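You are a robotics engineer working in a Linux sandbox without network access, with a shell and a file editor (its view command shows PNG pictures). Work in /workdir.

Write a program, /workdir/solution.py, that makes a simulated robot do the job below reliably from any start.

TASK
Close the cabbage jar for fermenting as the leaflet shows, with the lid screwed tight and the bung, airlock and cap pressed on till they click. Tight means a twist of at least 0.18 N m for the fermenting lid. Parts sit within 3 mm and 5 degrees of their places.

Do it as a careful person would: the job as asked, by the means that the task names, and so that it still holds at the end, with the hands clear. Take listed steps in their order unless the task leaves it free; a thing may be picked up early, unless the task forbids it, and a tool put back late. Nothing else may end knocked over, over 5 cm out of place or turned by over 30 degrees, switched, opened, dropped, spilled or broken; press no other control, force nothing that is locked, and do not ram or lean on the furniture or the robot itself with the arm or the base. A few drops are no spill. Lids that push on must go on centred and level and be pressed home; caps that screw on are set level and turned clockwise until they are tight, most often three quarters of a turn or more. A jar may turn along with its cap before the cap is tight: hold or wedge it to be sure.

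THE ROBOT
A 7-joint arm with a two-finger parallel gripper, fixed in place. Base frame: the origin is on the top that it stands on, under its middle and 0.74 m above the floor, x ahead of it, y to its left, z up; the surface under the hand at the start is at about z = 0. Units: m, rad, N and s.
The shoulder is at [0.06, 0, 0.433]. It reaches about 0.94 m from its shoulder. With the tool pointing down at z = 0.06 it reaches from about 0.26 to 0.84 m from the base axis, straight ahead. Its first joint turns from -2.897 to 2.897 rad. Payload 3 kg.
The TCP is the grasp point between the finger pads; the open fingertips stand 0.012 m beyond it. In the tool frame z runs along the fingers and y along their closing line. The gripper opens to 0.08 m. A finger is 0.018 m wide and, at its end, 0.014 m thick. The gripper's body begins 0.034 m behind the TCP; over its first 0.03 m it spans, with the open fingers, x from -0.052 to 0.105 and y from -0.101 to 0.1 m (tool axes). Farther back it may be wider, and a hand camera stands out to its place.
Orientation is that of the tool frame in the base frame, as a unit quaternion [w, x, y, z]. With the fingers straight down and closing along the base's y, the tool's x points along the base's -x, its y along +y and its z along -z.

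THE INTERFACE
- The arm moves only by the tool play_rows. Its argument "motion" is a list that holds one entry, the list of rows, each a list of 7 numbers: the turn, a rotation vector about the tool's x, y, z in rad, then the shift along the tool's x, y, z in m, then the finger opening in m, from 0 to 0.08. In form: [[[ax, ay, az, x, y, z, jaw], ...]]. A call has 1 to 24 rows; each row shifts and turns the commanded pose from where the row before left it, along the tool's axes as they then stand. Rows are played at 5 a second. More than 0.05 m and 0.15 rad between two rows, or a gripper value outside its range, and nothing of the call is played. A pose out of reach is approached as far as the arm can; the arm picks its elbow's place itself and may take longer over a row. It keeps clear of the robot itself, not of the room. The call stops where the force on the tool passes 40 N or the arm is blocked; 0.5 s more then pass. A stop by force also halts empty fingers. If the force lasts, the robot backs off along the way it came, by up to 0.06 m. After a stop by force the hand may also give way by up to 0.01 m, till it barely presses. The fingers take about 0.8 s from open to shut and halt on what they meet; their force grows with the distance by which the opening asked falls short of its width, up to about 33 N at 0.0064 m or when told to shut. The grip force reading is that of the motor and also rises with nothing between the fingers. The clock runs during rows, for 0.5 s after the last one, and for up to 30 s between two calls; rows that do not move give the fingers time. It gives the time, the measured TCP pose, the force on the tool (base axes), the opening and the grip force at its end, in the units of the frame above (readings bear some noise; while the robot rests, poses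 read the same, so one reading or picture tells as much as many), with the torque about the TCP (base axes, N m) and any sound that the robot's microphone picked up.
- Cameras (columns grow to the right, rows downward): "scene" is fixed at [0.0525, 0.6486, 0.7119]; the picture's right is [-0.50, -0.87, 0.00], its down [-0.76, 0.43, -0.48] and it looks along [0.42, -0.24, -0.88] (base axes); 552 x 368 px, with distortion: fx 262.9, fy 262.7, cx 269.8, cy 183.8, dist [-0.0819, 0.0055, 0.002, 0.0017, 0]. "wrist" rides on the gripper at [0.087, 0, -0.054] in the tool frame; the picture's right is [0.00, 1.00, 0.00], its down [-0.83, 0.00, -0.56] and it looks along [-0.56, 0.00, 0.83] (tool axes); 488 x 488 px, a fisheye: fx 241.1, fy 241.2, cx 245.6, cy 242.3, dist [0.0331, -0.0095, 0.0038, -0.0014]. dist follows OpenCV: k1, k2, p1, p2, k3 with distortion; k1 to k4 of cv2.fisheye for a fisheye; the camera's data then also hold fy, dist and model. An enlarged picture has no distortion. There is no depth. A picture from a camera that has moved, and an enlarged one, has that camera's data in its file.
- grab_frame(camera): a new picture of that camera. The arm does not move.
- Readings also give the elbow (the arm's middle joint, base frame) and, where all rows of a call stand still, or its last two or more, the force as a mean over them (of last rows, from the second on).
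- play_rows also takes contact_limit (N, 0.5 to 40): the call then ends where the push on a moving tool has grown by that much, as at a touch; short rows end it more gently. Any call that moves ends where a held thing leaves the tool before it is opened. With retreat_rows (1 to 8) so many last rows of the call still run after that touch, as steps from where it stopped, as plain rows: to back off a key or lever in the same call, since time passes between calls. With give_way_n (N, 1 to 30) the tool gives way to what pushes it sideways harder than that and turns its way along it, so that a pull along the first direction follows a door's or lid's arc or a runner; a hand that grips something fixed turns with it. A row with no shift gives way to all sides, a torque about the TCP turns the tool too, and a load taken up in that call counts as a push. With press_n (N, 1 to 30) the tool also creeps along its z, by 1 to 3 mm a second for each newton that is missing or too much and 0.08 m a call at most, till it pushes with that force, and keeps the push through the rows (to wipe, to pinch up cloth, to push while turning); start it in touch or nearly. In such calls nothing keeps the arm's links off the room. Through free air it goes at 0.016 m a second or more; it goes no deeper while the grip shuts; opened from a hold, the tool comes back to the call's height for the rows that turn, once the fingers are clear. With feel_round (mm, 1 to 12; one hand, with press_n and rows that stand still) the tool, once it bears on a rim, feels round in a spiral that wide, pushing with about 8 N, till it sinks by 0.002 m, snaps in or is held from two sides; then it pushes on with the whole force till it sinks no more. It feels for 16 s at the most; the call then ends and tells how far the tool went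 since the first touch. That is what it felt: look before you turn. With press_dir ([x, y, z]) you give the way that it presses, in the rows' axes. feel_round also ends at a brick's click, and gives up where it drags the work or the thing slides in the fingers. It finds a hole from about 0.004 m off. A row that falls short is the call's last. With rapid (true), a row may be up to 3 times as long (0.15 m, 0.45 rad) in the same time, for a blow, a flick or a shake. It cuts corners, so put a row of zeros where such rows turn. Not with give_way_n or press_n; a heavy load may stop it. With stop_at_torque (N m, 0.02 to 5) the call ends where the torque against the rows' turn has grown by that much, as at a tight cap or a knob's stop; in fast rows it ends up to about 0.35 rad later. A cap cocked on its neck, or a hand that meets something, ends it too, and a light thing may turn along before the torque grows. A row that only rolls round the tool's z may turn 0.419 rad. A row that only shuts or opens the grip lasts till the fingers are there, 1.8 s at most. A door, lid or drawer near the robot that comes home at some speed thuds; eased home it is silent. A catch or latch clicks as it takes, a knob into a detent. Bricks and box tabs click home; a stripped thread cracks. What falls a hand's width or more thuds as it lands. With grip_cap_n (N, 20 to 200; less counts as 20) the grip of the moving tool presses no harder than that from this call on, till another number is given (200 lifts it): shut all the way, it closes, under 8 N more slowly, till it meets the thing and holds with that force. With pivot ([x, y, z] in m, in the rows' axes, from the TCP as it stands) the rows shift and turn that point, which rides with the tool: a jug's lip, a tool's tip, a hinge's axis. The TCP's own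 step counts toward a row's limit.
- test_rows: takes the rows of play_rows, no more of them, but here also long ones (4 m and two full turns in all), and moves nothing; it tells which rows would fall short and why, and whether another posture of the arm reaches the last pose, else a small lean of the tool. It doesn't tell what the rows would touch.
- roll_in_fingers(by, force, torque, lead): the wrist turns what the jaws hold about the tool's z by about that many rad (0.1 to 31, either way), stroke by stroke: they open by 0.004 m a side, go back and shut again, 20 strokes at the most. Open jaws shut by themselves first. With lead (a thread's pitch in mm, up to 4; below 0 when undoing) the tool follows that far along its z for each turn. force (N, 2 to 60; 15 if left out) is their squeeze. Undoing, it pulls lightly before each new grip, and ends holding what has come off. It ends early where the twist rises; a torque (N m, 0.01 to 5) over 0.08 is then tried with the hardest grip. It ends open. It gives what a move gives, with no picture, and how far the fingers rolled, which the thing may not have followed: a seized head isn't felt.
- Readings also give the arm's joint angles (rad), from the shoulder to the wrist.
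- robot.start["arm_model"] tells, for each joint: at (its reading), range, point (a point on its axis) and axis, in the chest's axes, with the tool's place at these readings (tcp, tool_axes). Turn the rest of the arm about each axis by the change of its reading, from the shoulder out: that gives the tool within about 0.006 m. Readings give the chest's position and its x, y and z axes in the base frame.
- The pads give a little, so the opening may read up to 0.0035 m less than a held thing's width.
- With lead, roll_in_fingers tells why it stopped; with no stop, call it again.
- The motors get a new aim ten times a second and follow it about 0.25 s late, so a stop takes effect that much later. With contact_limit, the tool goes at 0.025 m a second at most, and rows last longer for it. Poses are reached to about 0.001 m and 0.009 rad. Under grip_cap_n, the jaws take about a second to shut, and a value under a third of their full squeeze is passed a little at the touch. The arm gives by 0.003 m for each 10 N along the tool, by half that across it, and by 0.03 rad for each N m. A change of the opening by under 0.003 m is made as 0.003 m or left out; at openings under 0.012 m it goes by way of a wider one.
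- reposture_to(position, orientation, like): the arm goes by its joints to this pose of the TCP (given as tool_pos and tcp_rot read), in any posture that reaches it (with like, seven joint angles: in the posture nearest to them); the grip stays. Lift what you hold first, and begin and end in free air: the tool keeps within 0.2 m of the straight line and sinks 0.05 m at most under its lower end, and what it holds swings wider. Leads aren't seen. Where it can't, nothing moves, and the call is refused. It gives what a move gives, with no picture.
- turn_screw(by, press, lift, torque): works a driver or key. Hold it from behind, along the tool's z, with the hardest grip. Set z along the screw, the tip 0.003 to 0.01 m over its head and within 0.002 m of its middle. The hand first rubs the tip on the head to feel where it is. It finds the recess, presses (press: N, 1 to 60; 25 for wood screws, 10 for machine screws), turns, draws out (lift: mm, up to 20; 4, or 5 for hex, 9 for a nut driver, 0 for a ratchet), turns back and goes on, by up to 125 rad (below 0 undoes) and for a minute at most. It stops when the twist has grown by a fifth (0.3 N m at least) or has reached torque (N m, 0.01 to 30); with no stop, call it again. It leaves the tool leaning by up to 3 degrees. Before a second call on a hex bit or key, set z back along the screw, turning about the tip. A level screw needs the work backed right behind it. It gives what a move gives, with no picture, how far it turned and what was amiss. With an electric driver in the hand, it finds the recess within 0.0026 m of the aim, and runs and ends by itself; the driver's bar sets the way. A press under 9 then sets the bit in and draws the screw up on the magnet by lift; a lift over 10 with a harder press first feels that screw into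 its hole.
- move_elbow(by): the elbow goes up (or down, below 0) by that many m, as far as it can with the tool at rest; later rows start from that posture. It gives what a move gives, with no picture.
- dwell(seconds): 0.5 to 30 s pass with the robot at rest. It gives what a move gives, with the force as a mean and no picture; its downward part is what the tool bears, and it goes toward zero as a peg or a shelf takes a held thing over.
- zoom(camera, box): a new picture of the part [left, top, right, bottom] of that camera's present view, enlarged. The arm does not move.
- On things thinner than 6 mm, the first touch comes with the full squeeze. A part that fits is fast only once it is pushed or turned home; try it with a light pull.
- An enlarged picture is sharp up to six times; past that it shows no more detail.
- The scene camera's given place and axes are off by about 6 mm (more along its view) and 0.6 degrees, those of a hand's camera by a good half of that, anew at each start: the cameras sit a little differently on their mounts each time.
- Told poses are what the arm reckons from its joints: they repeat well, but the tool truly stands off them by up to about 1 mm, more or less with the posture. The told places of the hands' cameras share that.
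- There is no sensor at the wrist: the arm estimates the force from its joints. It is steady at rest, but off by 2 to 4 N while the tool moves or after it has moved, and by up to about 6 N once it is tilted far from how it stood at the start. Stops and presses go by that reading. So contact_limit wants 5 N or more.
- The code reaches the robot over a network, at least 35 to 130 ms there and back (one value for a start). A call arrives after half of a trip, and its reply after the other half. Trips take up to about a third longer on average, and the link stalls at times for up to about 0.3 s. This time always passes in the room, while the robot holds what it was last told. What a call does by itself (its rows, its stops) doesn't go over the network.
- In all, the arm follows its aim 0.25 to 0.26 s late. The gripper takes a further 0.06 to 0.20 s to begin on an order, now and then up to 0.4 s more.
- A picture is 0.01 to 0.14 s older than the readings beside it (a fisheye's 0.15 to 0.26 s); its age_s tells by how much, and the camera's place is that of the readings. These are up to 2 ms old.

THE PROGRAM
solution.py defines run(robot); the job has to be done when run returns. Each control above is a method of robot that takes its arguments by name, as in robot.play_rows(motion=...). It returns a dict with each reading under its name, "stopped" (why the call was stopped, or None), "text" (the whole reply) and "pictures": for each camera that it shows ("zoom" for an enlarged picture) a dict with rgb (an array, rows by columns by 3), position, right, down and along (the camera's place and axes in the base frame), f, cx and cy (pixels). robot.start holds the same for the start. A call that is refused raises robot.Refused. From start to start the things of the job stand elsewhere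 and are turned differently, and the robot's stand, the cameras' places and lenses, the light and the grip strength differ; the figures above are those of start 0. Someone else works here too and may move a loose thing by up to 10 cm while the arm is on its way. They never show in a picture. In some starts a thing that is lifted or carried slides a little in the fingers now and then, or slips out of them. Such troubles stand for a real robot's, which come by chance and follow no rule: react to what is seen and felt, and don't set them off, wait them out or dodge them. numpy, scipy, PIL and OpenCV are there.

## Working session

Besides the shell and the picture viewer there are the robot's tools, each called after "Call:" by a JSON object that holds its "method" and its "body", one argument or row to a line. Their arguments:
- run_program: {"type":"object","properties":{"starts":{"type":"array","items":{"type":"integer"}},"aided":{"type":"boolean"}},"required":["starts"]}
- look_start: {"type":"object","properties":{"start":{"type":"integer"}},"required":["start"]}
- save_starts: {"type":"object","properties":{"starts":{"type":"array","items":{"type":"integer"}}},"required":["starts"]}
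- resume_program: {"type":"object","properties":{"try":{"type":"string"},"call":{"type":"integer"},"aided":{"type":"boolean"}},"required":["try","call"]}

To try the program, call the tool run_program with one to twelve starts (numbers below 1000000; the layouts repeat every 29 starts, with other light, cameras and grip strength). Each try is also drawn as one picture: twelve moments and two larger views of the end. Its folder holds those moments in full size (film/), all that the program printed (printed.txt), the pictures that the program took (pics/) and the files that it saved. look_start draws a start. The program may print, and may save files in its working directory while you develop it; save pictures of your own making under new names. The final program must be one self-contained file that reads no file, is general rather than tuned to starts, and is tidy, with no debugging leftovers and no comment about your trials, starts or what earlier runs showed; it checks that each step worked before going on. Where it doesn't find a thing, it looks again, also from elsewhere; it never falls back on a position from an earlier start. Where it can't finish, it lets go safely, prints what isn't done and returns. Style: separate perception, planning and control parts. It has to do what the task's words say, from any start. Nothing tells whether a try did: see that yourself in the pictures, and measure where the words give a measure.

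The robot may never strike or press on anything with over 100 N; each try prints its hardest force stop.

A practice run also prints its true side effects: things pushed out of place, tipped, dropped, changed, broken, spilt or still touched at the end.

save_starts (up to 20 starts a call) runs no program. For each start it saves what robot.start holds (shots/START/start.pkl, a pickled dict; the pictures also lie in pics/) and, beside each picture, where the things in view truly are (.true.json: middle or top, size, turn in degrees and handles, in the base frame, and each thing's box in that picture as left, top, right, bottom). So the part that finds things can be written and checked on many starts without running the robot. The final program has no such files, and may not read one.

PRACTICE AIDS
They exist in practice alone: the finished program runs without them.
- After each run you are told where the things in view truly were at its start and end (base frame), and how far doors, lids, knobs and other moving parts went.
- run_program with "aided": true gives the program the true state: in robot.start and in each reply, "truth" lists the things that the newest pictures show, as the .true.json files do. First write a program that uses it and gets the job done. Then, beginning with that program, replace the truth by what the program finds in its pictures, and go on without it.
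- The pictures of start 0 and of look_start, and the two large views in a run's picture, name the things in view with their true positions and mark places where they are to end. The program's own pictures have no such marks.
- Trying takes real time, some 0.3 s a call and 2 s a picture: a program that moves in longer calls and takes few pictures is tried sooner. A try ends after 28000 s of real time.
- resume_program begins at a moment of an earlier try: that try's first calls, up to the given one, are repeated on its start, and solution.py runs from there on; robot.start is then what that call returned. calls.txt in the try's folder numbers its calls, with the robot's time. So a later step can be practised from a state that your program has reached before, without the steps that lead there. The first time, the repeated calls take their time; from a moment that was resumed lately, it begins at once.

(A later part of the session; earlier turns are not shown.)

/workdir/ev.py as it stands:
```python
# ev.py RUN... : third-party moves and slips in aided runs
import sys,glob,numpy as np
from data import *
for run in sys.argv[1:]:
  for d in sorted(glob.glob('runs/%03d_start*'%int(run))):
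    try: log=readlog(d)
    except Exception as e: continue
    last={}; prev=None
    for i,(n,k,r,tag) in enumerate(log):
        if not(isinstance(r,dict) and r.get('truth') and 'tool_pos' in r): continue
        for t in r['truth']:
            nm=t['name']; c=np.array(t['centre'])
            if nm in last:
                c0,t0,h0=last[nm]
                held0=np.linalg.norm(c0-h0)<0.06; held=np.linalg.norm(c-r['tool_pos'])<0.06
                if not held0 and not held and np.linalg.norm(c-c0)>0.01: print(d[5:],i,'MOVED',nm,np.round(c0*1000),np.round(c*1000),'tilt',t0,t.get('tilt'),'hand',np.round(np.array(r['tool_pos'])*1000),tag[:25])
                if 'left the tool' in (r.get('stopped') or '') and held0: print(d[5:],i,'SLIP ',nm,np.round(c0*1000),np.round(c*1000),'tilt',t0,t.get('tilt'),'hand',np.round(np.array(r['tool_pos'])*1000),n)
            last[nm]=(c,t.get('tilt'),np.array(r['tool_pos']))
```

```bash
cd /workdir && cat src/30_kin.py; python ev.py 46 56 59 63 64 | grep MOVED | cut -c1-100; cat t35.py
```

```text
# ======================================================================================
# Planning
# ======================================================================================

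class Kinematics:
    """Forward and inverse kinematics from the arm model, for many postures at once."""

    JOINT_MARGIN = 0.06
    EXTRA_BEND = 0.13  # of the elbow; the arm makes up for this much by swinging the elbow out

    def __init__(self, start):
        model = start["arm_model"]
        chest = Pose(start["chest position"], np.transpose(start["chest axes"]))
        self.rest = np.array(model["at"])
        self.low, self.high = np.transpose(model["range"])
        self.high[3] += self.EXTRA_BEND
        self.points = chest @ np.array(model["point"])
        self.axes = unit(np.array(model["axis"]) @ chest.R.T)
        tool_axes = Rotation.from_matrix(np.transpose(model["tool_axes"])).as_matrix()
        self.tool = chest @ Pose(model["tcp"], tool_axes)
        self.cross = np.array([np.cross(np.eye(3), axis) for axis in self.axes])
        self.foot = flat(self.points[0])

    def chain(self, q):
        """Joint places (n, 7, 3), joint axes (n, 7, 3), TCP places and tool axes."""
        q = np.atleast_2d(q)
        R = np.broadcast_to(np.eye(3), (len(q), 3, 3))
        shift = np.zeros((len(q), 3))
        places, axes = [], []
        for j, K in enumerate(self.cross):
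            place = shift + R @ self.points[j]
            places.append(place)
            axes.append(R @ self.axes[j])
            angle = (q[:, j] - self.rest[j])[:, None, None]
            R = R @ (np.eye(3) + np.sin(angle) * K + (1 - np.cos(angle)) * (K @ K))
            shift = place - R @ self.points[j]
        return np.stack(places, 1), np.stack(axes, 1), shift + R @ self.tool.p, R @ self.tool.R

    def pose(self, q):
        _, _, p, R = self.chain(q)
        return Pose(p[0], R[0])

    def solve(self, p, R, seed, rounds=40):
        """Postures near the seeds that reach the poses (p, R), and which of them do."""
        low, high = self.low + self.JOINT_MARGIN, self.high - self.JOINT_MARGIN
        q = np.clip(np.atleast_2d(seed), low, high)
        p, R = np.broadcast_to(p, (len(q), 3)), np.broadcast_to(R, (len(q), 3, 3))
        reached = np.zeros(len(q), bool)
        for _ in range(rounds):
            todo = np.flatnonzero(~reached)
            if not len(todo):
                break
            places, axes, tcp, tool = self.chain(q[todo])
            error = np.c_[p[todo] - tcp, 0.3 * turn_vector(R[todo] @ tool.transpose(0, 2, 1))]
            reached[todo] = norm(error) < 3e-4
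            columns = np.concatenate([np.cross(axes, tcp[:, None] - places), 0.3 * axes], 2)
            for _ in range(2):
                normal = columns.transpose(0, 2, 1) @ columns + 2e-4 * np.eye(6)
                step = (columns @ np.linalg.solve(normal, error[..., None]))[..., 0]
                stuck = ((q[todo] <= low) & (step < 0)) | ((q[todo] >= high) & (step > 0))
                if not stuck.any():
                    break
                columns = columns * ~stuck[..., None]
            step *= np.minimum(1, 0.4 / np.maximum(abs(step).max(1), 1e-9))[:, None]
            q[todo] = np.clip(q[todo] + step, low, high)
        return q, reached

    def seeds(self, p, R, swivel=0.0):
        """Elbow-up postures from which to solve for the poses; swivel leans the elbow."""
        p, R = np.atleast_2d(p), np.reshape(R, (-1, 3, 3))
        wrist = p - WRIST * R[:, :, 2] - self.foot
        reach = norm(flat(wrist))
        q = np.zeros((len(p), 7))
        q[:, 0] = bearing(wrist) - swivel
        q[:, 1] = np.interp(reach, (0.2, 0.5, 0.8), (-0.3, 0.4, 1.1))
        q[:, 2] = swivel
        q[:, 3] = np.interp(reach, (0.2, 0.5, 0.8), (2.8, 2.1, 0.8))
        q[:, 5] = np.interp(reach, (0.2, 0.5, 0.8), (0.3, 0.7, 1.2))
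        left = self.chain(q)[3].transpose(0, 2, 1) @ R
        roll = np.arctan2(left[:, 1, 0] - left[:, 0, 1], left[:, 0, 0] + left[:, 1, 1])
        middle = (self.low[6] + self.high[6]) / 2
        q[:, 6] = middle + wrap(roll - middle)
        return q

    @staticmethod
    def facing_forward(path):
        """The same arm shapes with the shoulder turned half round, if it ends facing backwards."""
        if abs(path[-1, 2]) < np.pi / 2:
            return path
        twin = path * (1, -1, 1, 1, 1, 1, 1)
        twin[:, [0, 2]] -= np.pi * np.sign(path[-1, [0, 2]])
        return twin

    def slack(self, q):
        """How far the nearest joint is from its limit."""
        return np.minimum(q - self.low, self.high - q).min(-1)
046_start1 359 MOVED airlock [492. 654.  26.] [508. 666.  17.] tilt 68 90 hand [358. 466. 352.] rout
046_start3 300 MOVED airlock [368. 381.  17.] [372. 367.  17.] tilt 90 90 hand [414. 418. 100.] rout
046_start3 301 MOVED airlock [372. 367.  17.] [358. 289.  17.] tilt 90 90 hand [414. 417.  57.] rout
046_start4 203 MOVED follower disc [251. 262. 120.] [253. 268. 173.] tilt 0 1 hand [258. 261. 235.] 
046_start4 203 MOVED stoneware weight [251. 262. 119.] [253. 268. 173.] tilt 0 1 hand [258. 261. 235
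046_start4 203 MOVED cabbage jar [255. 260.  79.] [257. 265. 133.] tilt 0 1 hand [258. 261. 235.] gr
046_start4 204 MOVED follower disc [253. 268. 173.] [254. 268. 281.] tilt 1 2 hand [260. 262. 343.] 
046_start4 204 MOVED stoneware weight [253. 268. 173.] [254. 268. 281.] tilt 1 2 hand [260. 262. 343
046_start4 204 MOVED cabbage jar [257. 265. 133.] [258. 264. 241.] tilt 1 2 hand [260. 262. 343.] gr
046_start4 205 MOVED follower disc [254. 268. 281.] [249. 262. 310.] tilt 2 2 hand [257. 262. 372.] 
046_start4 205 MOVED stoneware weight [254. 268. 281.] [249. 262. 309.] tilt 2 2 hand [257. 262. 372
046_start4 205 MOVED cabbage jar [258. 264. 241.] [254. 263. 270.] tilt 2 2 hand [257. 262. 372.] ro
046_start4 207 MOVED follower disc [249. 262. 310.] [247. 260. 170.] tilt 2 2 hand [255. 261. 232.] 
046_start4 207 MOVED stoneware weight [249. 262. 309.] [247. 260. 170.] tilt 2 2 hand [255. 261. 232
046_start4 207 MOVED cabbage jar [254. 263. 270.] [252. 261. 130.] tilt 2 2 hand [255. 261. 232.] ro
046_start4 208 MOVED follower disc [247. 260. 170.] [249. 259. 146.] tilt 2 2 hand [257. 260. 208.] 
046_start4 208 MOVED stoneware weight [247. 260. 170.] [249. 260. 145.] tilt 2 2 hand [257. 260. 208
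046_start4 208 MOVED cabbage jar [252. 261. 130.] [254. 260. 106.] tilt 2 2 hand [257. 260. 208.] ro
046_start4 216 MOVED stoneware weight [250. 261. 148.] [248. 262. 311.] tilt 1 1 hand [257. 261. 370
046_start4 216 MOVED cabbage jar [255. 262. 108.] [252. 263. 271.] tilt 1 1 hand [257. 261. 370.] in
046_start4 217 MOVED stoneware weight [248. 262. 311.] [113. 495. 310.] tilt 1 2 hand [121. 494. 370
046_start4 217 MOVED cabbage jar [252. 263. 271.] [118. 494. 271.] tilt 1 2 hand [121. 494. 370.] ro
046_start4 219 MOVED cabbage jar [118. 494. 271.] [120. 495.  71.] tilt 2 2 hand [123. 496. 170.] ro
046_start4 220 MOVED cabbage jar [120. 495.  71.] [116. 496. 271.] tilt 2 2 hand [118. 496. 370.] ro
046_start4 223 MOVED cabbage jar [119. 495. 271.] [119. 494.  72.] tilt 2 4 hand [122. 497. 171.] ro
046_start4 224 MOVED cabbage jar [119. 494.  72.] [119. 492. 270.] tilt 4 3 hand [122. 494. 369.] ro
046_start4 227 MOVED cabbage jar [119. 492. 272.] [119. 491.  72.] tilt 4 4 hand [121. 494. 171.] ro
046_start4 228 MOVED cabbage jar [119. 491.  72.] [118. 490. 272.] tilt 4 4 hand [121. 493. 370.] ro
046_start4 231 MOVED cabbage jar [119. 492. 272.] [120. 491.  72.] tilt 4 4 hand [122. 494. 171.] ro
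056_start6 315 MOVED airlock [700. 294.  29.] [689. 285.  17.] tilt 85 90 hand [564. 253. 344.] grip
056_start7 105 MOVED rim seal [613. 582.   6.] [669. 516.   6.] tilt 0 0 hand [574. 565.  71.] route
056_start8 33 MOVED follower disc [634. 487.  25.] [687. 516.  25.] tilt 0 0 hand [635. 485.  96.] r
056_start8 34 MOVED follower disc [687. 516.  25.] [702. 524.  25.] tilt 0 0 hand [635. 485.  96.] r
056_start9 67 MOVED stoneware weight [556. 212.  20.] [587. 160.  20.] tilt 0 0 hand [556. 210.  97.
056_start9 68 MOVED stoneware weight [587. 160.  20.] [601. 137.  20.] tilt 0 0 hand [556. 210.  97.
056_start9 265 MOVED airlock [512. 396.  29.] [537. 413.  17.] tilt 94 90 hand [446. 352. 229.] rout
056_start9 293 MOVED airlock [599. 454.  39.] [661. 496.  17.] tilt 35 90 hand [548. 421. 342.] grip
056_start9 447 MOVED airlock bell [564. 523.  11.] [558. 514.  11.] tilt 89 89 hand [435. 344. 303.]
059_start10 107 MOVED follower disc [ 29. 387.  25.] [-19. 344.  25.] tilt 0 0 hand [ 28. 393.  96.]
059_start11 130 MOVED rim seal [617. 163.   6.] [555. 161.   6.] tilt 0 0 hand [655. 163.  49.] corr
059_start11 131 MOVED rim seal [555. 161.   6.] [522. 161.   6.] tilt 0 0 hand [655. 163.  24.] corr
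059_start12 254 MOVED airlock [398. -50.  17.] [323. -49.  17.] tilt 90 90 hand [405. -56.  71.] rou
059_start9 241 MOVED airlock [ 277. -277.   17.] [ 258. -223.   17.] tilt 90 90 hand [ 279. -281.   
059_start9 276 MOVED airlock [406. 387.  43.] [409. 372.  40.] tilt 159 180 hand [439. 340.  87.] ro
063_start2 149 MOVED fermenting lid [684. 139.  21.] [707. 129.  21.] tilt 0 0 hand [683. 138.  95.]
063_start2 150 MOVED fermenting lid [707. 129.  21.] [773. 101.  21.] tilt 0 0 hand [683. 138.  95.]
063_start2 164 MOVED kraut mixing bowl [955. 163.  63.] [964. 166.  69.] tilt 0 10 hand [773. 102.  
063_start2 168 MOVED kraut mixing bowl [958. 170.  80.] [993. 182.  63.] tilt 30 0 hand [773. 102.  
064_start30 245 MOVED airlock [265. 177.  22.] [278. 174.  17.] tilt 66 90 hand [372. 150. 342.] gri
064_start32 105 MOVED rim seal [747. 467.   6.] [789. 513.   6.] tilt 0 0 hand [740. 424.  71.] rout
064_start33 33 MOVED follower disc [312. 397.  25.] [359. 441.  25.] tilt 0 0 hand [311. 396.  96.] 
from t8 import *
rng=np.random.default_rng(int(sys.argv[1])); N=int(sys.argv[2]); reach=float(sys.argv[3]); bad=tot=0
for s in map(int,sys.argv[4:]):
    w,k=world(s); P=Planner(k,w)
    for p in PARTS:
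        p0=w.loose[p]
        for n in range(N):
            for _ in range(200):
                c=p.middle(p0)+heading(rng.uniform(-np.pi,np.pi))*rng.uniform(0.04,reach)
                pose=p.resting(flat(c),p.rests[0][0],bearing(p0.axis) if p is AIRLOCK else 0.)
                pts=pose@np.concatenate([x.skin(.005) for x in p.shape.solids])
                if clearance(pts,w.obstacles(but=p)+w.jar())>.015 and w.table.room(c[None])[0]>.02 and clearance(flat(pts)+.09*Z,STAND)>0 and norm(flat(c)-k.foot)<.86: break
            else: continue
            w.loose[p]=pose; tot+=1
            if next(P.to_part(p,pose),None) is None:
                bad+=1; print(s,p.name,np.round(c*1000),'r%.0f'%(1000*norm(flat(c)-k.foot)),'jar %.0f'%(1000*norm(flat(c-w.holder.p))),'leaflet %.0f'%(1000*distance(LEAFLET.at(w.leaflet),c)),'stand %.0f'%(1000*distance(STAND,flat(c)+.09*Z)),flush=True)
        del w.loose[p]; w.fitted[p]=w.seat(p)
print(bad,'of',tot)
```

```bash
cd /workdir && wc -l src/*.py && cat src/50_job.py
```

```text
   117 src/00_head.py
   253 src/10_things.py
   331 src/20_see.py
   349 src/21_find.py
    98 src/30_kin.py
   343 src/31_plan.py
   180 src/40_arm.py
   430 src/50_job.py
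  2101 total


@dataclass
class Load:
    """What the fingers hold."""
    part: Part
    hold: Pose      # the tool's pose in the part's frame
    origin: Route   # by which it was taken
    width: float    # the opening as it read when the grip was taken


class Handler:
    """Moves the hand about, finds loose parts, picks them up and puts them down."""

    def __init__(self, robot):
        self.arm, self.world = Arm(robot), World()
        self.eyes = Eyes(robot, self.arm)
        self.planner = Planner(Kinematics(robot.start), self.world)
        self.route = None
        self.load = None

    def enter(self, routes):
        """Goes to the top of the first route that the robot confirms, and returns that route."""
        self.leave()
        points = hand_points(round(self.arm.opening, 2))
        if self.load:
            points = np.r_[points, load_points(self.load.part, self.load.hold)]
        refused = []
        for route in routes:
            traits = np.r_[route.posture, route.twist]
            if all(abs(traits - other).max() > 0.25 for other in refused):
                note("route", route)
                hops = self.planner.transit(self.arm.joints, route.posture, points)
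                if hops and all(self.arm.jump(*hop) for hop in hops):
                    if not route.lead.any() or self.arm.can_follow(route.stations()[-2::-1]):
                        return route
                refused.append(traits)
                if len(refused) == 10:
                    break
        raise NoWay("the hand finds no clear way")

    def descend(self, route):
        self.route = route
        if not self.load:
            self.arm.jaw = route.opening
        self.arm.move(route.near + 0.15 * route.rise)
        self.arm.move(route.near, step=0.012)

    def lift(self):
        """Goes back up the last stretch of the present route. A part that sticks on the jar is left there."""
        here, route, load = self.arm.pose, self.route, self.load
        below_near = route.near.p[2] - here.p[2]
        if load and here.p[2] > 0.1 and below_near > 0.006:
            self.arm.move(here + 0.006 * Z, step=0.002)
            if self.arm.pull > 9:
                self.arm.move(here, step=0.002)
                self.let_go(route.opening)
                raise Trouble(f"the {load.part.name} sticks on the jar")
        if below_near > 0.002:
            self.arm.move(here + route.lead * below_near / route.lead[2], step=0.015)

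    def leave(self):
        """Goes back up the present route, from wherever on it the hand is."""
        if self.route:
            self.lift()
            self.arm.move(Pose(self.route.top.p, self.arm.pose.R))
            self.route = None

    def wanted(self):
        return [part for part in PARTS
                if part not in self.world.fitted and not (self.load and self.load.part is part)]

    def look_from(self, routes):
        """A wide view from the best of some outlooks, as a list; empty if none can be reached."""
        try:
            self.enter(routes)
        except NoWay:
            return []
        return [self.eyes.wide()]

    def seek(self, part):
        """The pose of a loose part; if that is not known, looks from more and more places."""
        azimuth = bearing(self.world.last_seen.get(part, self.world.holder).p - self.planner.kinematics.foot)
        outlooks = [(0, 0.42, False), (0, 0.42, True), (0.5, 0.6, False), (-0.5, 0.6, False)]
        outlooks += [(swing, 0.42, inward) for swing in (0.7, -0.7, 1.4, -1.4, -2.1) for inward in (True, False)]
        views = []
        for swing, radius, inward in outlooks:
            if part not in self.world.loose:
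                views = views[-1:] + self.look_from(self.planner.over_table(azimuth + swing, radius, inward))
                self.world.study(views, self.wanted())
        if part not in self.world.loose:
            raise Trouble(f"the {part.name} is nowhere to be seen")
        return self.world.loose[part]

    def take(self, part):
        """Picks a part up. Returns whether it is held so that it can go on the jar."""
        for _ in range(6):
            pose = self.seek(part)
            try:
                route = self.enter(itertools.chain(self.planner.to_part(part, pose), self.planner.to_cornered(part, pose)))
            except NoWay:
                self.world.forget(part)
                raise
            if self.world.study([self.eyes.wide()], self.wanted()):
                continue
            self.descend(route)
            seen = self.world.look_again(self.eyes.close(part.middle(pose), part.shape.size / 2 + 0.03), part)
            if seen:
                hold = pose.inverse() @ route.goal
                shift, angle = route.goal.gap(seen @ hold)
                note("correction", shift, angle, route.gap)
                if shift + 0.1 * angle < min(0.008, 0.001 + route.gap / 2):
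                    self.route = replace(route, goal=seen @ hold)
                    self.close_on(part, seen)
                    del self.world.loose[part]
                    self.leave()
                    return route.direct
        raise Trouble(f"the {part.name} is never where it was last seen")

    def close_on(self, part, pose):
        """Goes down the last stretch of the present route and shuts the fingers on a part."""
        route = self.route
        self.arm.move(route.goal + 0.6 * route.lead, step=0.012)
        if any(self.arm.feel(route.goal + share * route.lead, 9) for share in (0.15, 0)):
            raise Trouble(f"the hand touched something on its way to the {part.name}")
        self.arm.grip(part.squeeze)
        note("gripped", part.name, self.arm.opening, self.arm.reading["grasp_force"], self.arm.pose.p - route.goal.p)
        if not part.width - 0.0045 < self.arm.opening < route.opening - 0.003:
            raise Trouble(f"the fingers shut to {1000 * self.arm.opening:.0f} mm, which is not the {part.name}")
        self.load = Load(part, pose.inverse() @ route.goal, route, self.arm.opening)

    def see_hold(self, gripped=True):
        """How the part sits between the fingers now, or None if it does not show there."""
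        part, hold = self.load.part, self.load.hold
        view = self.eyes.close(part.middle(self.arm.pose @ hold.inverse()), part.shape.size / 2 + 0.025)
        return find_in_hand(view, part, hold, gripped)

    def check_hold(self):
        hold = self.see_hold()
        if hold is None:
            raise Trouble(f"the {self.load.part.name} does not show between the fingers")
        self.load.hold = hold

    def still_holds(self):
        """A slip that the robot told of is checked by eye: a lightly held part can set off a false alarm."""
        return (self.load and self.arm.opening > self.load.width - 0.002
                and (not self.arm.slipped or self.see_hold()))

    def let_go(self, opening):
        self.arm.grip(opening)
        self.load = None

    def put_down(self):
        """Sets the held part down where it is easy to take again, or else where it came from."""
        load = self.load
        try:
            route = self.enter(self.planner.to_table(load.part, load.hold, load.origin.opening))
        except NoWay:
            route = self.enter([load.origin])
        self.descend(route)
        self.arm.feel(route.goal + 0.0005 * -Z, 6)
        rest = settled(load.part, route.goal @ load.hold.inverse())
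        self.world.loose[load.part] = self.world.last_seen[load.part] = rest
        self.let_go(route.opening)
        self.leave()


# ======================================================================================
# The job
# ======================================================================================

class Job(Handler):
    """Builds the jar up part by part."""

    ATTEMPTS = 6
    NUDGES = [0.00055 * np.sqrt(k) * heading(2.4 * k) for k in range(10)]

    def survey(self):
        """Finds the jar, sets the hand camera right on its holder, and looks over the table."""
        foot, views = self.planner.kinematics.foot, [self.eyes.first["wrist"]]
        fit = find_holder(views[0]) or find_holder(self.eyes.first["scene"])
        azimuth = bearing(self.arm.pose.p - foot)
        for stop in sorted(np.arange(-2.1, 2.2, 0.6), key=lambda angle: abs(angle - azimuth)):
            if not fit:
                fit = best([find_holder(view) for view in self.look_from(self.planner.over_table(stop, 0.42))], 0)
        if not fit:
            raise Trouble("the jar is nowhere to be seen")
        self.world.holder = fit.pose
        azimuth = bearing(fit.pose.p - foot)
        for swing, radius in ((0.9, 0.42), (0.4, 0.55), (-1.5, 0.38), (-0.85, 0.42), (-0.2, 0.42)):
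            views += self.look_from(self.planner.over_table(azimuth + swing, radius))
        fit = best([find_holder(view) for view in views[-2:]], 0) or fit
        self.world.holder = fit.pose
        for _ in range(2):
            close = self.jar_views((1, 0, -1), self.world.holder.p + 0.04 * Z, 0.13)
            holder = calibrate(self.world.holder, close, views)
            if holder:
                self.world.holder = holder
                self.world.see_neck(close[::2])
                note("holder", holder, self.eyes.cameras["wrist"].error)
                self.world.study(views, PARTS)
                return
        raise Trouble("the views of the jar's holder do not agree")

    def jar_views(self, sides, point, radius):
        views = []
        for side in sides:
            self.enter(self.planner.over_jar(side))
            views.append(self.eyes.close(point, radius))
        return views

    def fetch(self, part):
        for _ in range(6):
            if self.take(part):
                return
            self.put_down()
        raise Trouble(f"there is no grip on the {part.name} that fits the jar")

    def insert(self, part):
        """Lowers the held part on to its seat; where it sticks, tries again a little to the side."""
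        try:
            route = self.enter(self.planner.to_jar(part, self.load.hold))
        except NoWay:
            self.planner.rule_out(part, self.load.hold)
            raise
        seated = route.goal @ self.load.hold.inverse()
        self.descend(route)
        self.arm.clicked = False
        for nudge in self.NUDGES:
            self.check_hold()
            self.route = replace(route, goal=(seated + nudge) @ self.load.hold)
            if self.lower(part, seated + nudge):
                self.world.fitted[part] = seated
                return
            self.lift()
        raise Trouble(f"the {part.name} does not go on")

    def lower(self, part, pose):
        """Brings the held part down to a pose, slowly enough not to jolt the jar. Returns whether it got there.

        The bung first finds its hole in the soft grip, and is then gripped hard and pressed in.
        """
        hold, above = self.load.hold, part.mouth - pose.p[2]
        goal = pose @ hold
        self.arm.move(goal + Z * (above + 0.011))
        if self.arm.pose.gap(goal)[1] < 0.012:
            goal = Pose(pose.p, self.arm.pose.R @ hold.R.T) @ hold
        for gap in (0.008, 0.005, 0.0025):
            self.arm.move(goal + Z * (above + gap))
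        note("at mouth", (self.arm.pose.p - goal.p) * 1000, (self.arm.pose @ hold.inverse()).lean)

        def arrived():
            note("lowered", (self.arm.pose.p - goal.p) * 1000, self.arm.reading["wrist_force"], self.arm.clicked)
            return self.arm.clicked or self.arm.pose.p[2] - goal.p[2] < part.play

        if part is BUNG:
            self.arm.feel(goal + Z * (above - 0.003), 10, step=0.0005)
            self.arm.grip(0.0)
            self.press()
            return arrived()
        for _ in range(2):
            self.arm.feel(goal, 6, step=0.001)
            if arrived():
                return True
        return False

    def take_fitted(self, part):
        """Takes a new grip from above on a part that is on the jar."""
        pose = self.world.fitted[part]
        self.descend(self.enter(self.planner.to_fitted(part, pose)))
        self.close_on(part, pose)

    def turned(self):
        """How far the hand has turned clockwise from the goal of its route."""
        middle = self.route.twist / 2
        return middle + wrap(bearing(self.route.goal.R[:, 0]) - bearing(self.arm.pose.R[:, 0]) - middle)

    def arc(self, angle, step, rise=0.0):
        """Poses about the held part's axis, from the present turn of the hand to the given one."""
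        goal = self.route.goal.at_height(self.arm.pose.p[2] + rise)
        angles = np.linspace(self.turned(), angle, 2 + int(abs(angle - self.turned()) / step))
        return [goal.turned(-Z * angle, (goal @ self.load.hold.inverse()).p) for angle in angles[1:]]

    def grip_again(self, squeeze):
        """Opens the fingers, turns back to where the twist began, and shuts them evenly on the part."""
        load = self.load
        self.arm.grip(load.part.width + 0.016)
        self.arm.sweep(self.arc(0.0, 0.14, rise=0.003))
        seen = self.see_hold(gripped=False)
        if seen is None:
            raise Trouble(f"the {load.part.name} does not show on the jar")
        self.route.goal = Pose(self.arm.pose @ seen.inverse().p, self.route.goal.R @ load.hold.R.T) @ load.hold
        self.arm.settle(self.route.goal)
        note("settled", self.route.goal.local(self.arm.pose.p) * 1000)
        self.arm.grip(squeeze)
        note("gripped again", self.route.goal.local(self.arm.pose.p) * 1000, self.arm.opening, self.arm.reading["grasp_force"], self.arm.reading["wrist_force"])
        if abs(self.arm.opening - load.part.width) > 0.0045:
            raise Trouble(f"the fingers missed the {load.part.name}")

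    def screw_tight(self):
        """Turns the lid until the torque stops it, and stops it again as soon as it is turned on."""
        was_hard, stopped, total = False, "", 0.0
        while total < 16:
            if self.turned() > self.route.twist - 0.2 or (stopped and not was_hard):
                self.grip_again(LID.squeeze)
            start, (step, torque) = self.turned(), (0.04, 0.5) if was_hard else (0.1, 0.4)
            stopped = self.arm.twist(self.arc(min(start + 23.5 * step, self.route.twist), step), 6, torque)
            angle, height = self.turned() - start, (self.arm.pose @ self.load.hold.inverse()).p[2] - LID.seat
            note("twist", angle, stopped[:40], height * 1000, self.arm.reading["torque"], self.arm.opening)
            if "torque" in stopped and was_hard and angle < 0.35:
                if height > 0.003:
                    raise Trouble("the lid jams before it is down")
                return
            was_hard, total = "torque" in stopped, total + max(angle, 0.3)
        raise Trouble("the lid turns without getting tight")

    def press(self):
        """Presses ever harder, until there is a click or the hand skids aside."""
        start = self.arm.pose.p
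        for force in (10, 15, 20, 25, 30):
            if not self.arm.clicked and norm(flat(self.arm.pose.p - start)) < 0.0025:
                self.arm.press(force)
                note("pressed", force, (self.arm.pose.p - self.route.goal.p) * 1000, self.arm.reading["wrist_force"], self.arm.clicked)
        self.arm.ease_off()
        note("eased", (self.arm.pose.p - self.route.goal.p) * 1000, self.arm.reading["wrist_force"])

    def press_home(self, part):
        if part is BUNG:
            self.turn_to_click(part)
        self.press()
        if not self.arm.clicked:
            raise Trouble(f"the {part.name} does not click")

    def turn_to_click(self, part):
        """Turns a part in its seat. The grip is light, so that its snap does not jolt what lies in the jar."""
        stroke = np.linspace(0, self.route.twist, 1 + int(abs(self.route.twist) / 0.2))[1:]
        for angle in itertools.islice(itertools.cycle(stroke), 12):
            if self.arm.clicked:
                return
            if angle == stroke[0]:
                self.grip_again(part.width - 0.0018)
            self.arm.sweep(self.arc(angle, 0.11))
            note("turned", angle, (self.arm.pose.p - self.route.goal.p) * 1000, self.arm.reading["wrist_force"], self.arm.reading["grasp_force"], self.arm.clicked)
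        self.grip_again(0.0)

    def inspect(self, part):
        """Looks at the jar from two sides, and notes whether and where it carries the part."""
        self.world.fitted.pop(part, None)
        seat = self.world.seat(part)
        views = self.jar_views((1, -1), part.middle(seat), part.shape.size / 2 + 0.035)
        if part in (DISC, WEIGHT):
            self.world.see_neck(views)
        pose = find_on_jar(views, part, seat)
        if pose:
            self.world.fitted[part] = pose

    def put_on(self, part):
        """One attempt at a step of the leaflet."""
        if part in self.world.fitted:
            centred = self.world.centred(part)
            self.take_fitted(part)
            if not centred:
                del self.world.fitted[part]
                self.insert(part)
        else:
            self.fetch(part)
            self.insert(part)
            if part is AIRLOCK and not self.arm.clicked:
                self.let_go(part.width + part.ease)
                self.take_fitted(part)
        if part is LID:
            self.screw_tight()
        elif part in (BUNG, AIRLOCK, CAP):
            self.press_home(part)
        self.let_go(part.width + part.ease)
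        self.inspect(part)
        if part not in self.world.fitted:
            raise Trouble(f"the {part.name} does not show on the jar")
        if not (self.arm.clicked if part in (BUNG, AIRLOCK, CAP) else self.world.seated(part)):
            raise Trouble(f"the {part.name} does not sit right")

    def recover(self, part):
        """Gets the hand empty and up after a mishap, and finds out if the part is on the jar."""
        load, place = self.load, self.arm.pose.p
        if self.route:
            self.planner.mishaps.append(self.route.goal)
        if part not in self.world.fitted and self.still_holds():
            self.put_down()
            self.world.study([self.eyes.wide()], [part])
        else:
            self.let_go(max(self.arm.jaw, part.width + part.ease))
            self.leave()
            if load:
                self.world.last_seen[part] = Pose(place)
        if part not in self.world.loose and norm(flat(place - self.world.holder.p)) < 0.1:
            self.inspect(part)

    def complete(self, part):
        for attempt in range(self.ATTEMPTS):
            try:
                if attempt:
                    self.recover(part)
                self.put_on(part)
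                return
            except Trouble as trouble:
                print(f"{part.name}: {trouble}")
        raise Trouble(f"the {part.name} could not be put on")

    def give_up(self, part):
        """Leaves the hand empty and clear of everything, as far as that can be done."""
        for _ in range(2):
            try:
                self.recover(part)
                return
            except Trouble as trouble:
                print(f"While letting go: {trouble}")


def run(robot):
    job, todo = Job(robot), list(PARTS)
    try:
        job.survey()
        while todo:
            note("=====", todo[0].name)
            job.complete(todo[0])
            todo.pop(0)
        print("The jar is closed.")
    except Trouble as trouble:
        print(f"Stopped: {trouble}. Not done: {', '.join(part.name for part in todo)}.")
        job.give_up(todo[0])
```

```bash
cd /workdir && cat src/40_arm.py
```

```text
# ======================================================================================
# Control
# ======================================================================================

class Arm:
    """The robot's motion calls, in terms of poses. Every move starts from the measured pose."""

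    GIVE = 0.0003  # of the arm along the tool, for each newton

    def __init__(self, robot):
        self.robot, self.reading = robot, robot.start
        self.jaw = 0.08          # the opening that the rows ask for
        self.clicked = False     # a snap was heard, and no pop after it
        self.slipped = False     # since the last grip, the robot has told of a thing leaving the fingers
        self.at_rest = True
        self.lag = np.zeros(3)   # how far the last short move ended from its goal
        self.trim = Pose()       # from the reading to the pose that the latest picture gave

    @property
    def _told(self):
        quaternion = np.roll(self.reading["tcp_rot"], -1)
        return Pose(self.reading["tool_pos"], Rotation.from_quat(quaternion).as_matrix())

    @property
    def pose(self):
        return self._told @ self.trim

    def align(self, pose):
        """Takes a better value for the present pose."""
        self.trim = self._told.inverse() @ pose

    @property
    def joints(self):
        return np.array(self.reading["joint angles"])

    @property
    def opening(self):
        return self.reading["opening"]

    @property
    def pull(self):
        """The downward force on the tool."""
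        return -self.reading["wrist_force"][2]

    def _read(self, reply, watch_load=True):
        self.reading, self.at_rest, self.lag = reply, False, np.zeros(3)
        for sound in re.findall("snap|click|pop", str(reply.get("heard"))):
            self.clicked = sound != "pop"
        if watch_load and "left the tool" in (reply["stopped"] or ""):
            self.slipped = True
            raise Trouble("it slipped out of the fingers")
        return reply["stopped"]

    def _row(self, start, end):
        return [*turn_vector(start.R.T @ end.R).tolist(), *start.local(end.p).tolist(), float(self.jaw)]

    def _rows_through(self, poses):
        return [self._row(*pair) for pair in zip([self.pose] + poses, poses)]

    def _rows(self, goal, step):
        start = self.pose + -self.lag / 2
        shift, angle = start.gap(goal)
        shares = np.linspace(0, 1, 2 + int(max(shift / step, angle / 0.14)))
        poses = [start.towards(goal, share) for share in shares]
        return [self._row(*pair) for pair in zip(poses, poses[1:])]

    def _still(self, count):
        return [self._row(Pose(), Pose())] * count

    def _play(self, rows, **options):
        """Plays rows; returns why they were stopped, if they were."""
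        for first in range(0, len(rows), 24):
            stopped = self._read(self.robot.play_rows(motion=[rows[first:first + 24]], **options))
            if stopped:
                return stopped
        return None

    def rest(self):
        if not self.at_rest:
            self._read(self.robot.dwell(seconds=0.5))
            self.at_rest = True

    def can_follow(self, poses):
        text = self.robot.test_rows(motion=[self._rows_through(poses)])["text"]
        if "every row is in reach" not in text: note("test_rows", text)
        return "every row is in reach" in text

    def jump(self, pose, posture):
        """Goes by the joints, through free air. Returns False if the robot finds no way."""
        try:
            stopped = self._read(self.robot.reposture_to(
                position=pose.p.tolist(), like=posture.tolist(),
                orientation=np.roll(Rotation.from_matrix(pose.R).as_quat(), 1).tolist()))
        except self.robot.Refused as e:
            note("refused", pose.p, str(e))
            return False
        if stopped:
            raise Trouble(f"the arm stopped on its way ({stopped})")
        return True

    def move(self, goal, step=0.03):
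        short = self.pose.gap(goal)[0] < 0.005
        stopped = self._play(self._rows(goal, step))
        if stopped or self.pose.gap(goal)[0] > 0.01:
            raise Trouble(f"the hand did not get where it was sent ({stopped or 'out of reach'})")
        self.lag = (self.pose.p - goal.p) * short

    def settle(self, goal):
        """Moves, and corrects what a press or the friction of the joints leaves over."""
        for _ in range(6):
            self.move(goal)
            if self.pose.gap(goal)[0] < 0.0005:
                return

    def feel(self, goal, limit, step=0.01):
        """Moves slowly until the goal or a touch. Returns whether it was stopped."""
        return bool(self._play(self._rows(goal, step), contact_limit=limit))

    def grip(self, opening):
        """Opens or shuts the fingers. A soft thing that gives in the grip is not a slip."""
        self.jaw, self.slipped = opening, False
        for _ in range(2):
            if not self._read(self.robot.play_rows(motion=[self._still(1)]), watch_load=False):
                return

    def _downward(self, force):
        return {"press_n": force, "press_dir": (-self.pose.R[2]).tolist()}

    def press(self, force, **options):
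        self._play(self._still(8), **self._downward(force), **options)

    def ease_off(self):
        """Takes back the depth by which the arm's aim lies under the tool after a press."""
        self._play([self._row(self.pose, self.pose + Z * max(0.0, -self.pull) * self.GIVE)])

    def twist(self, poses, press, torque):
        """Goes through poses while pressing down. Returns why it was stopped; empty if it was not."""
        return self._play(self._rows_through(poses), stop_at_torque=torque, **self._downward(press)) or ""

    def sweep(self, poses):
        if self._play(self._rows_through(poses)):
            raise Trouble("the hand touched something as it turned")


class Eyes:
    """Takes pictures and wraps them as views."""

    def __init__(self, robot, arm):
        self.robot, self.arm = robot, arm
        self.cameras = {"wrist": Camera(), "scene": Camera()}
        self.first = {name: self._wide_view(name, robot.start["pictures"][name]) for name in self.cameras}

    def _view(self, name, picture):
        body = HAND_BODY[:2] if name == "wrist" else HAND_BODY
        hand = [solid.moved(self.arm.pose) for solid in body + fingers(self.arm.opening)]
        view = View(picture, self.cameras[name], hand)
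        if name == "wrist":
            self.arm.align(view.tool)
        return view

    def _wide_view(self, name, picture):
        view = self._view(name, picture)
        view.learn_wood()
        return view

    def wide(self, name="wrist"):
        self.arm.rest()
        return self._wide_view(name, self.robot.grab_frame(camera=name)["pictures"][name])

    def close(self, point, radius):
        """An enlarged view from the hand of everything within radius of a point."""
        self.arm.rest()
        lens = copy.copy(self.first["wrist"])
        lens.told = self.arm.pose @ CAMERA
        half = np.clip(radius / lens.pixel_size(point), lens.size[0] / 12, lens.size[0] / 3)
        middle = np.clip(lens.project(point), half, lens.size - half)
        box = np.r_[middle - half, middle + half].round().astype(int).tolist()
        return self._view("wrist", self.robot.zoom(camera="wrist", box=box)["pictures"]["zoom"])
```

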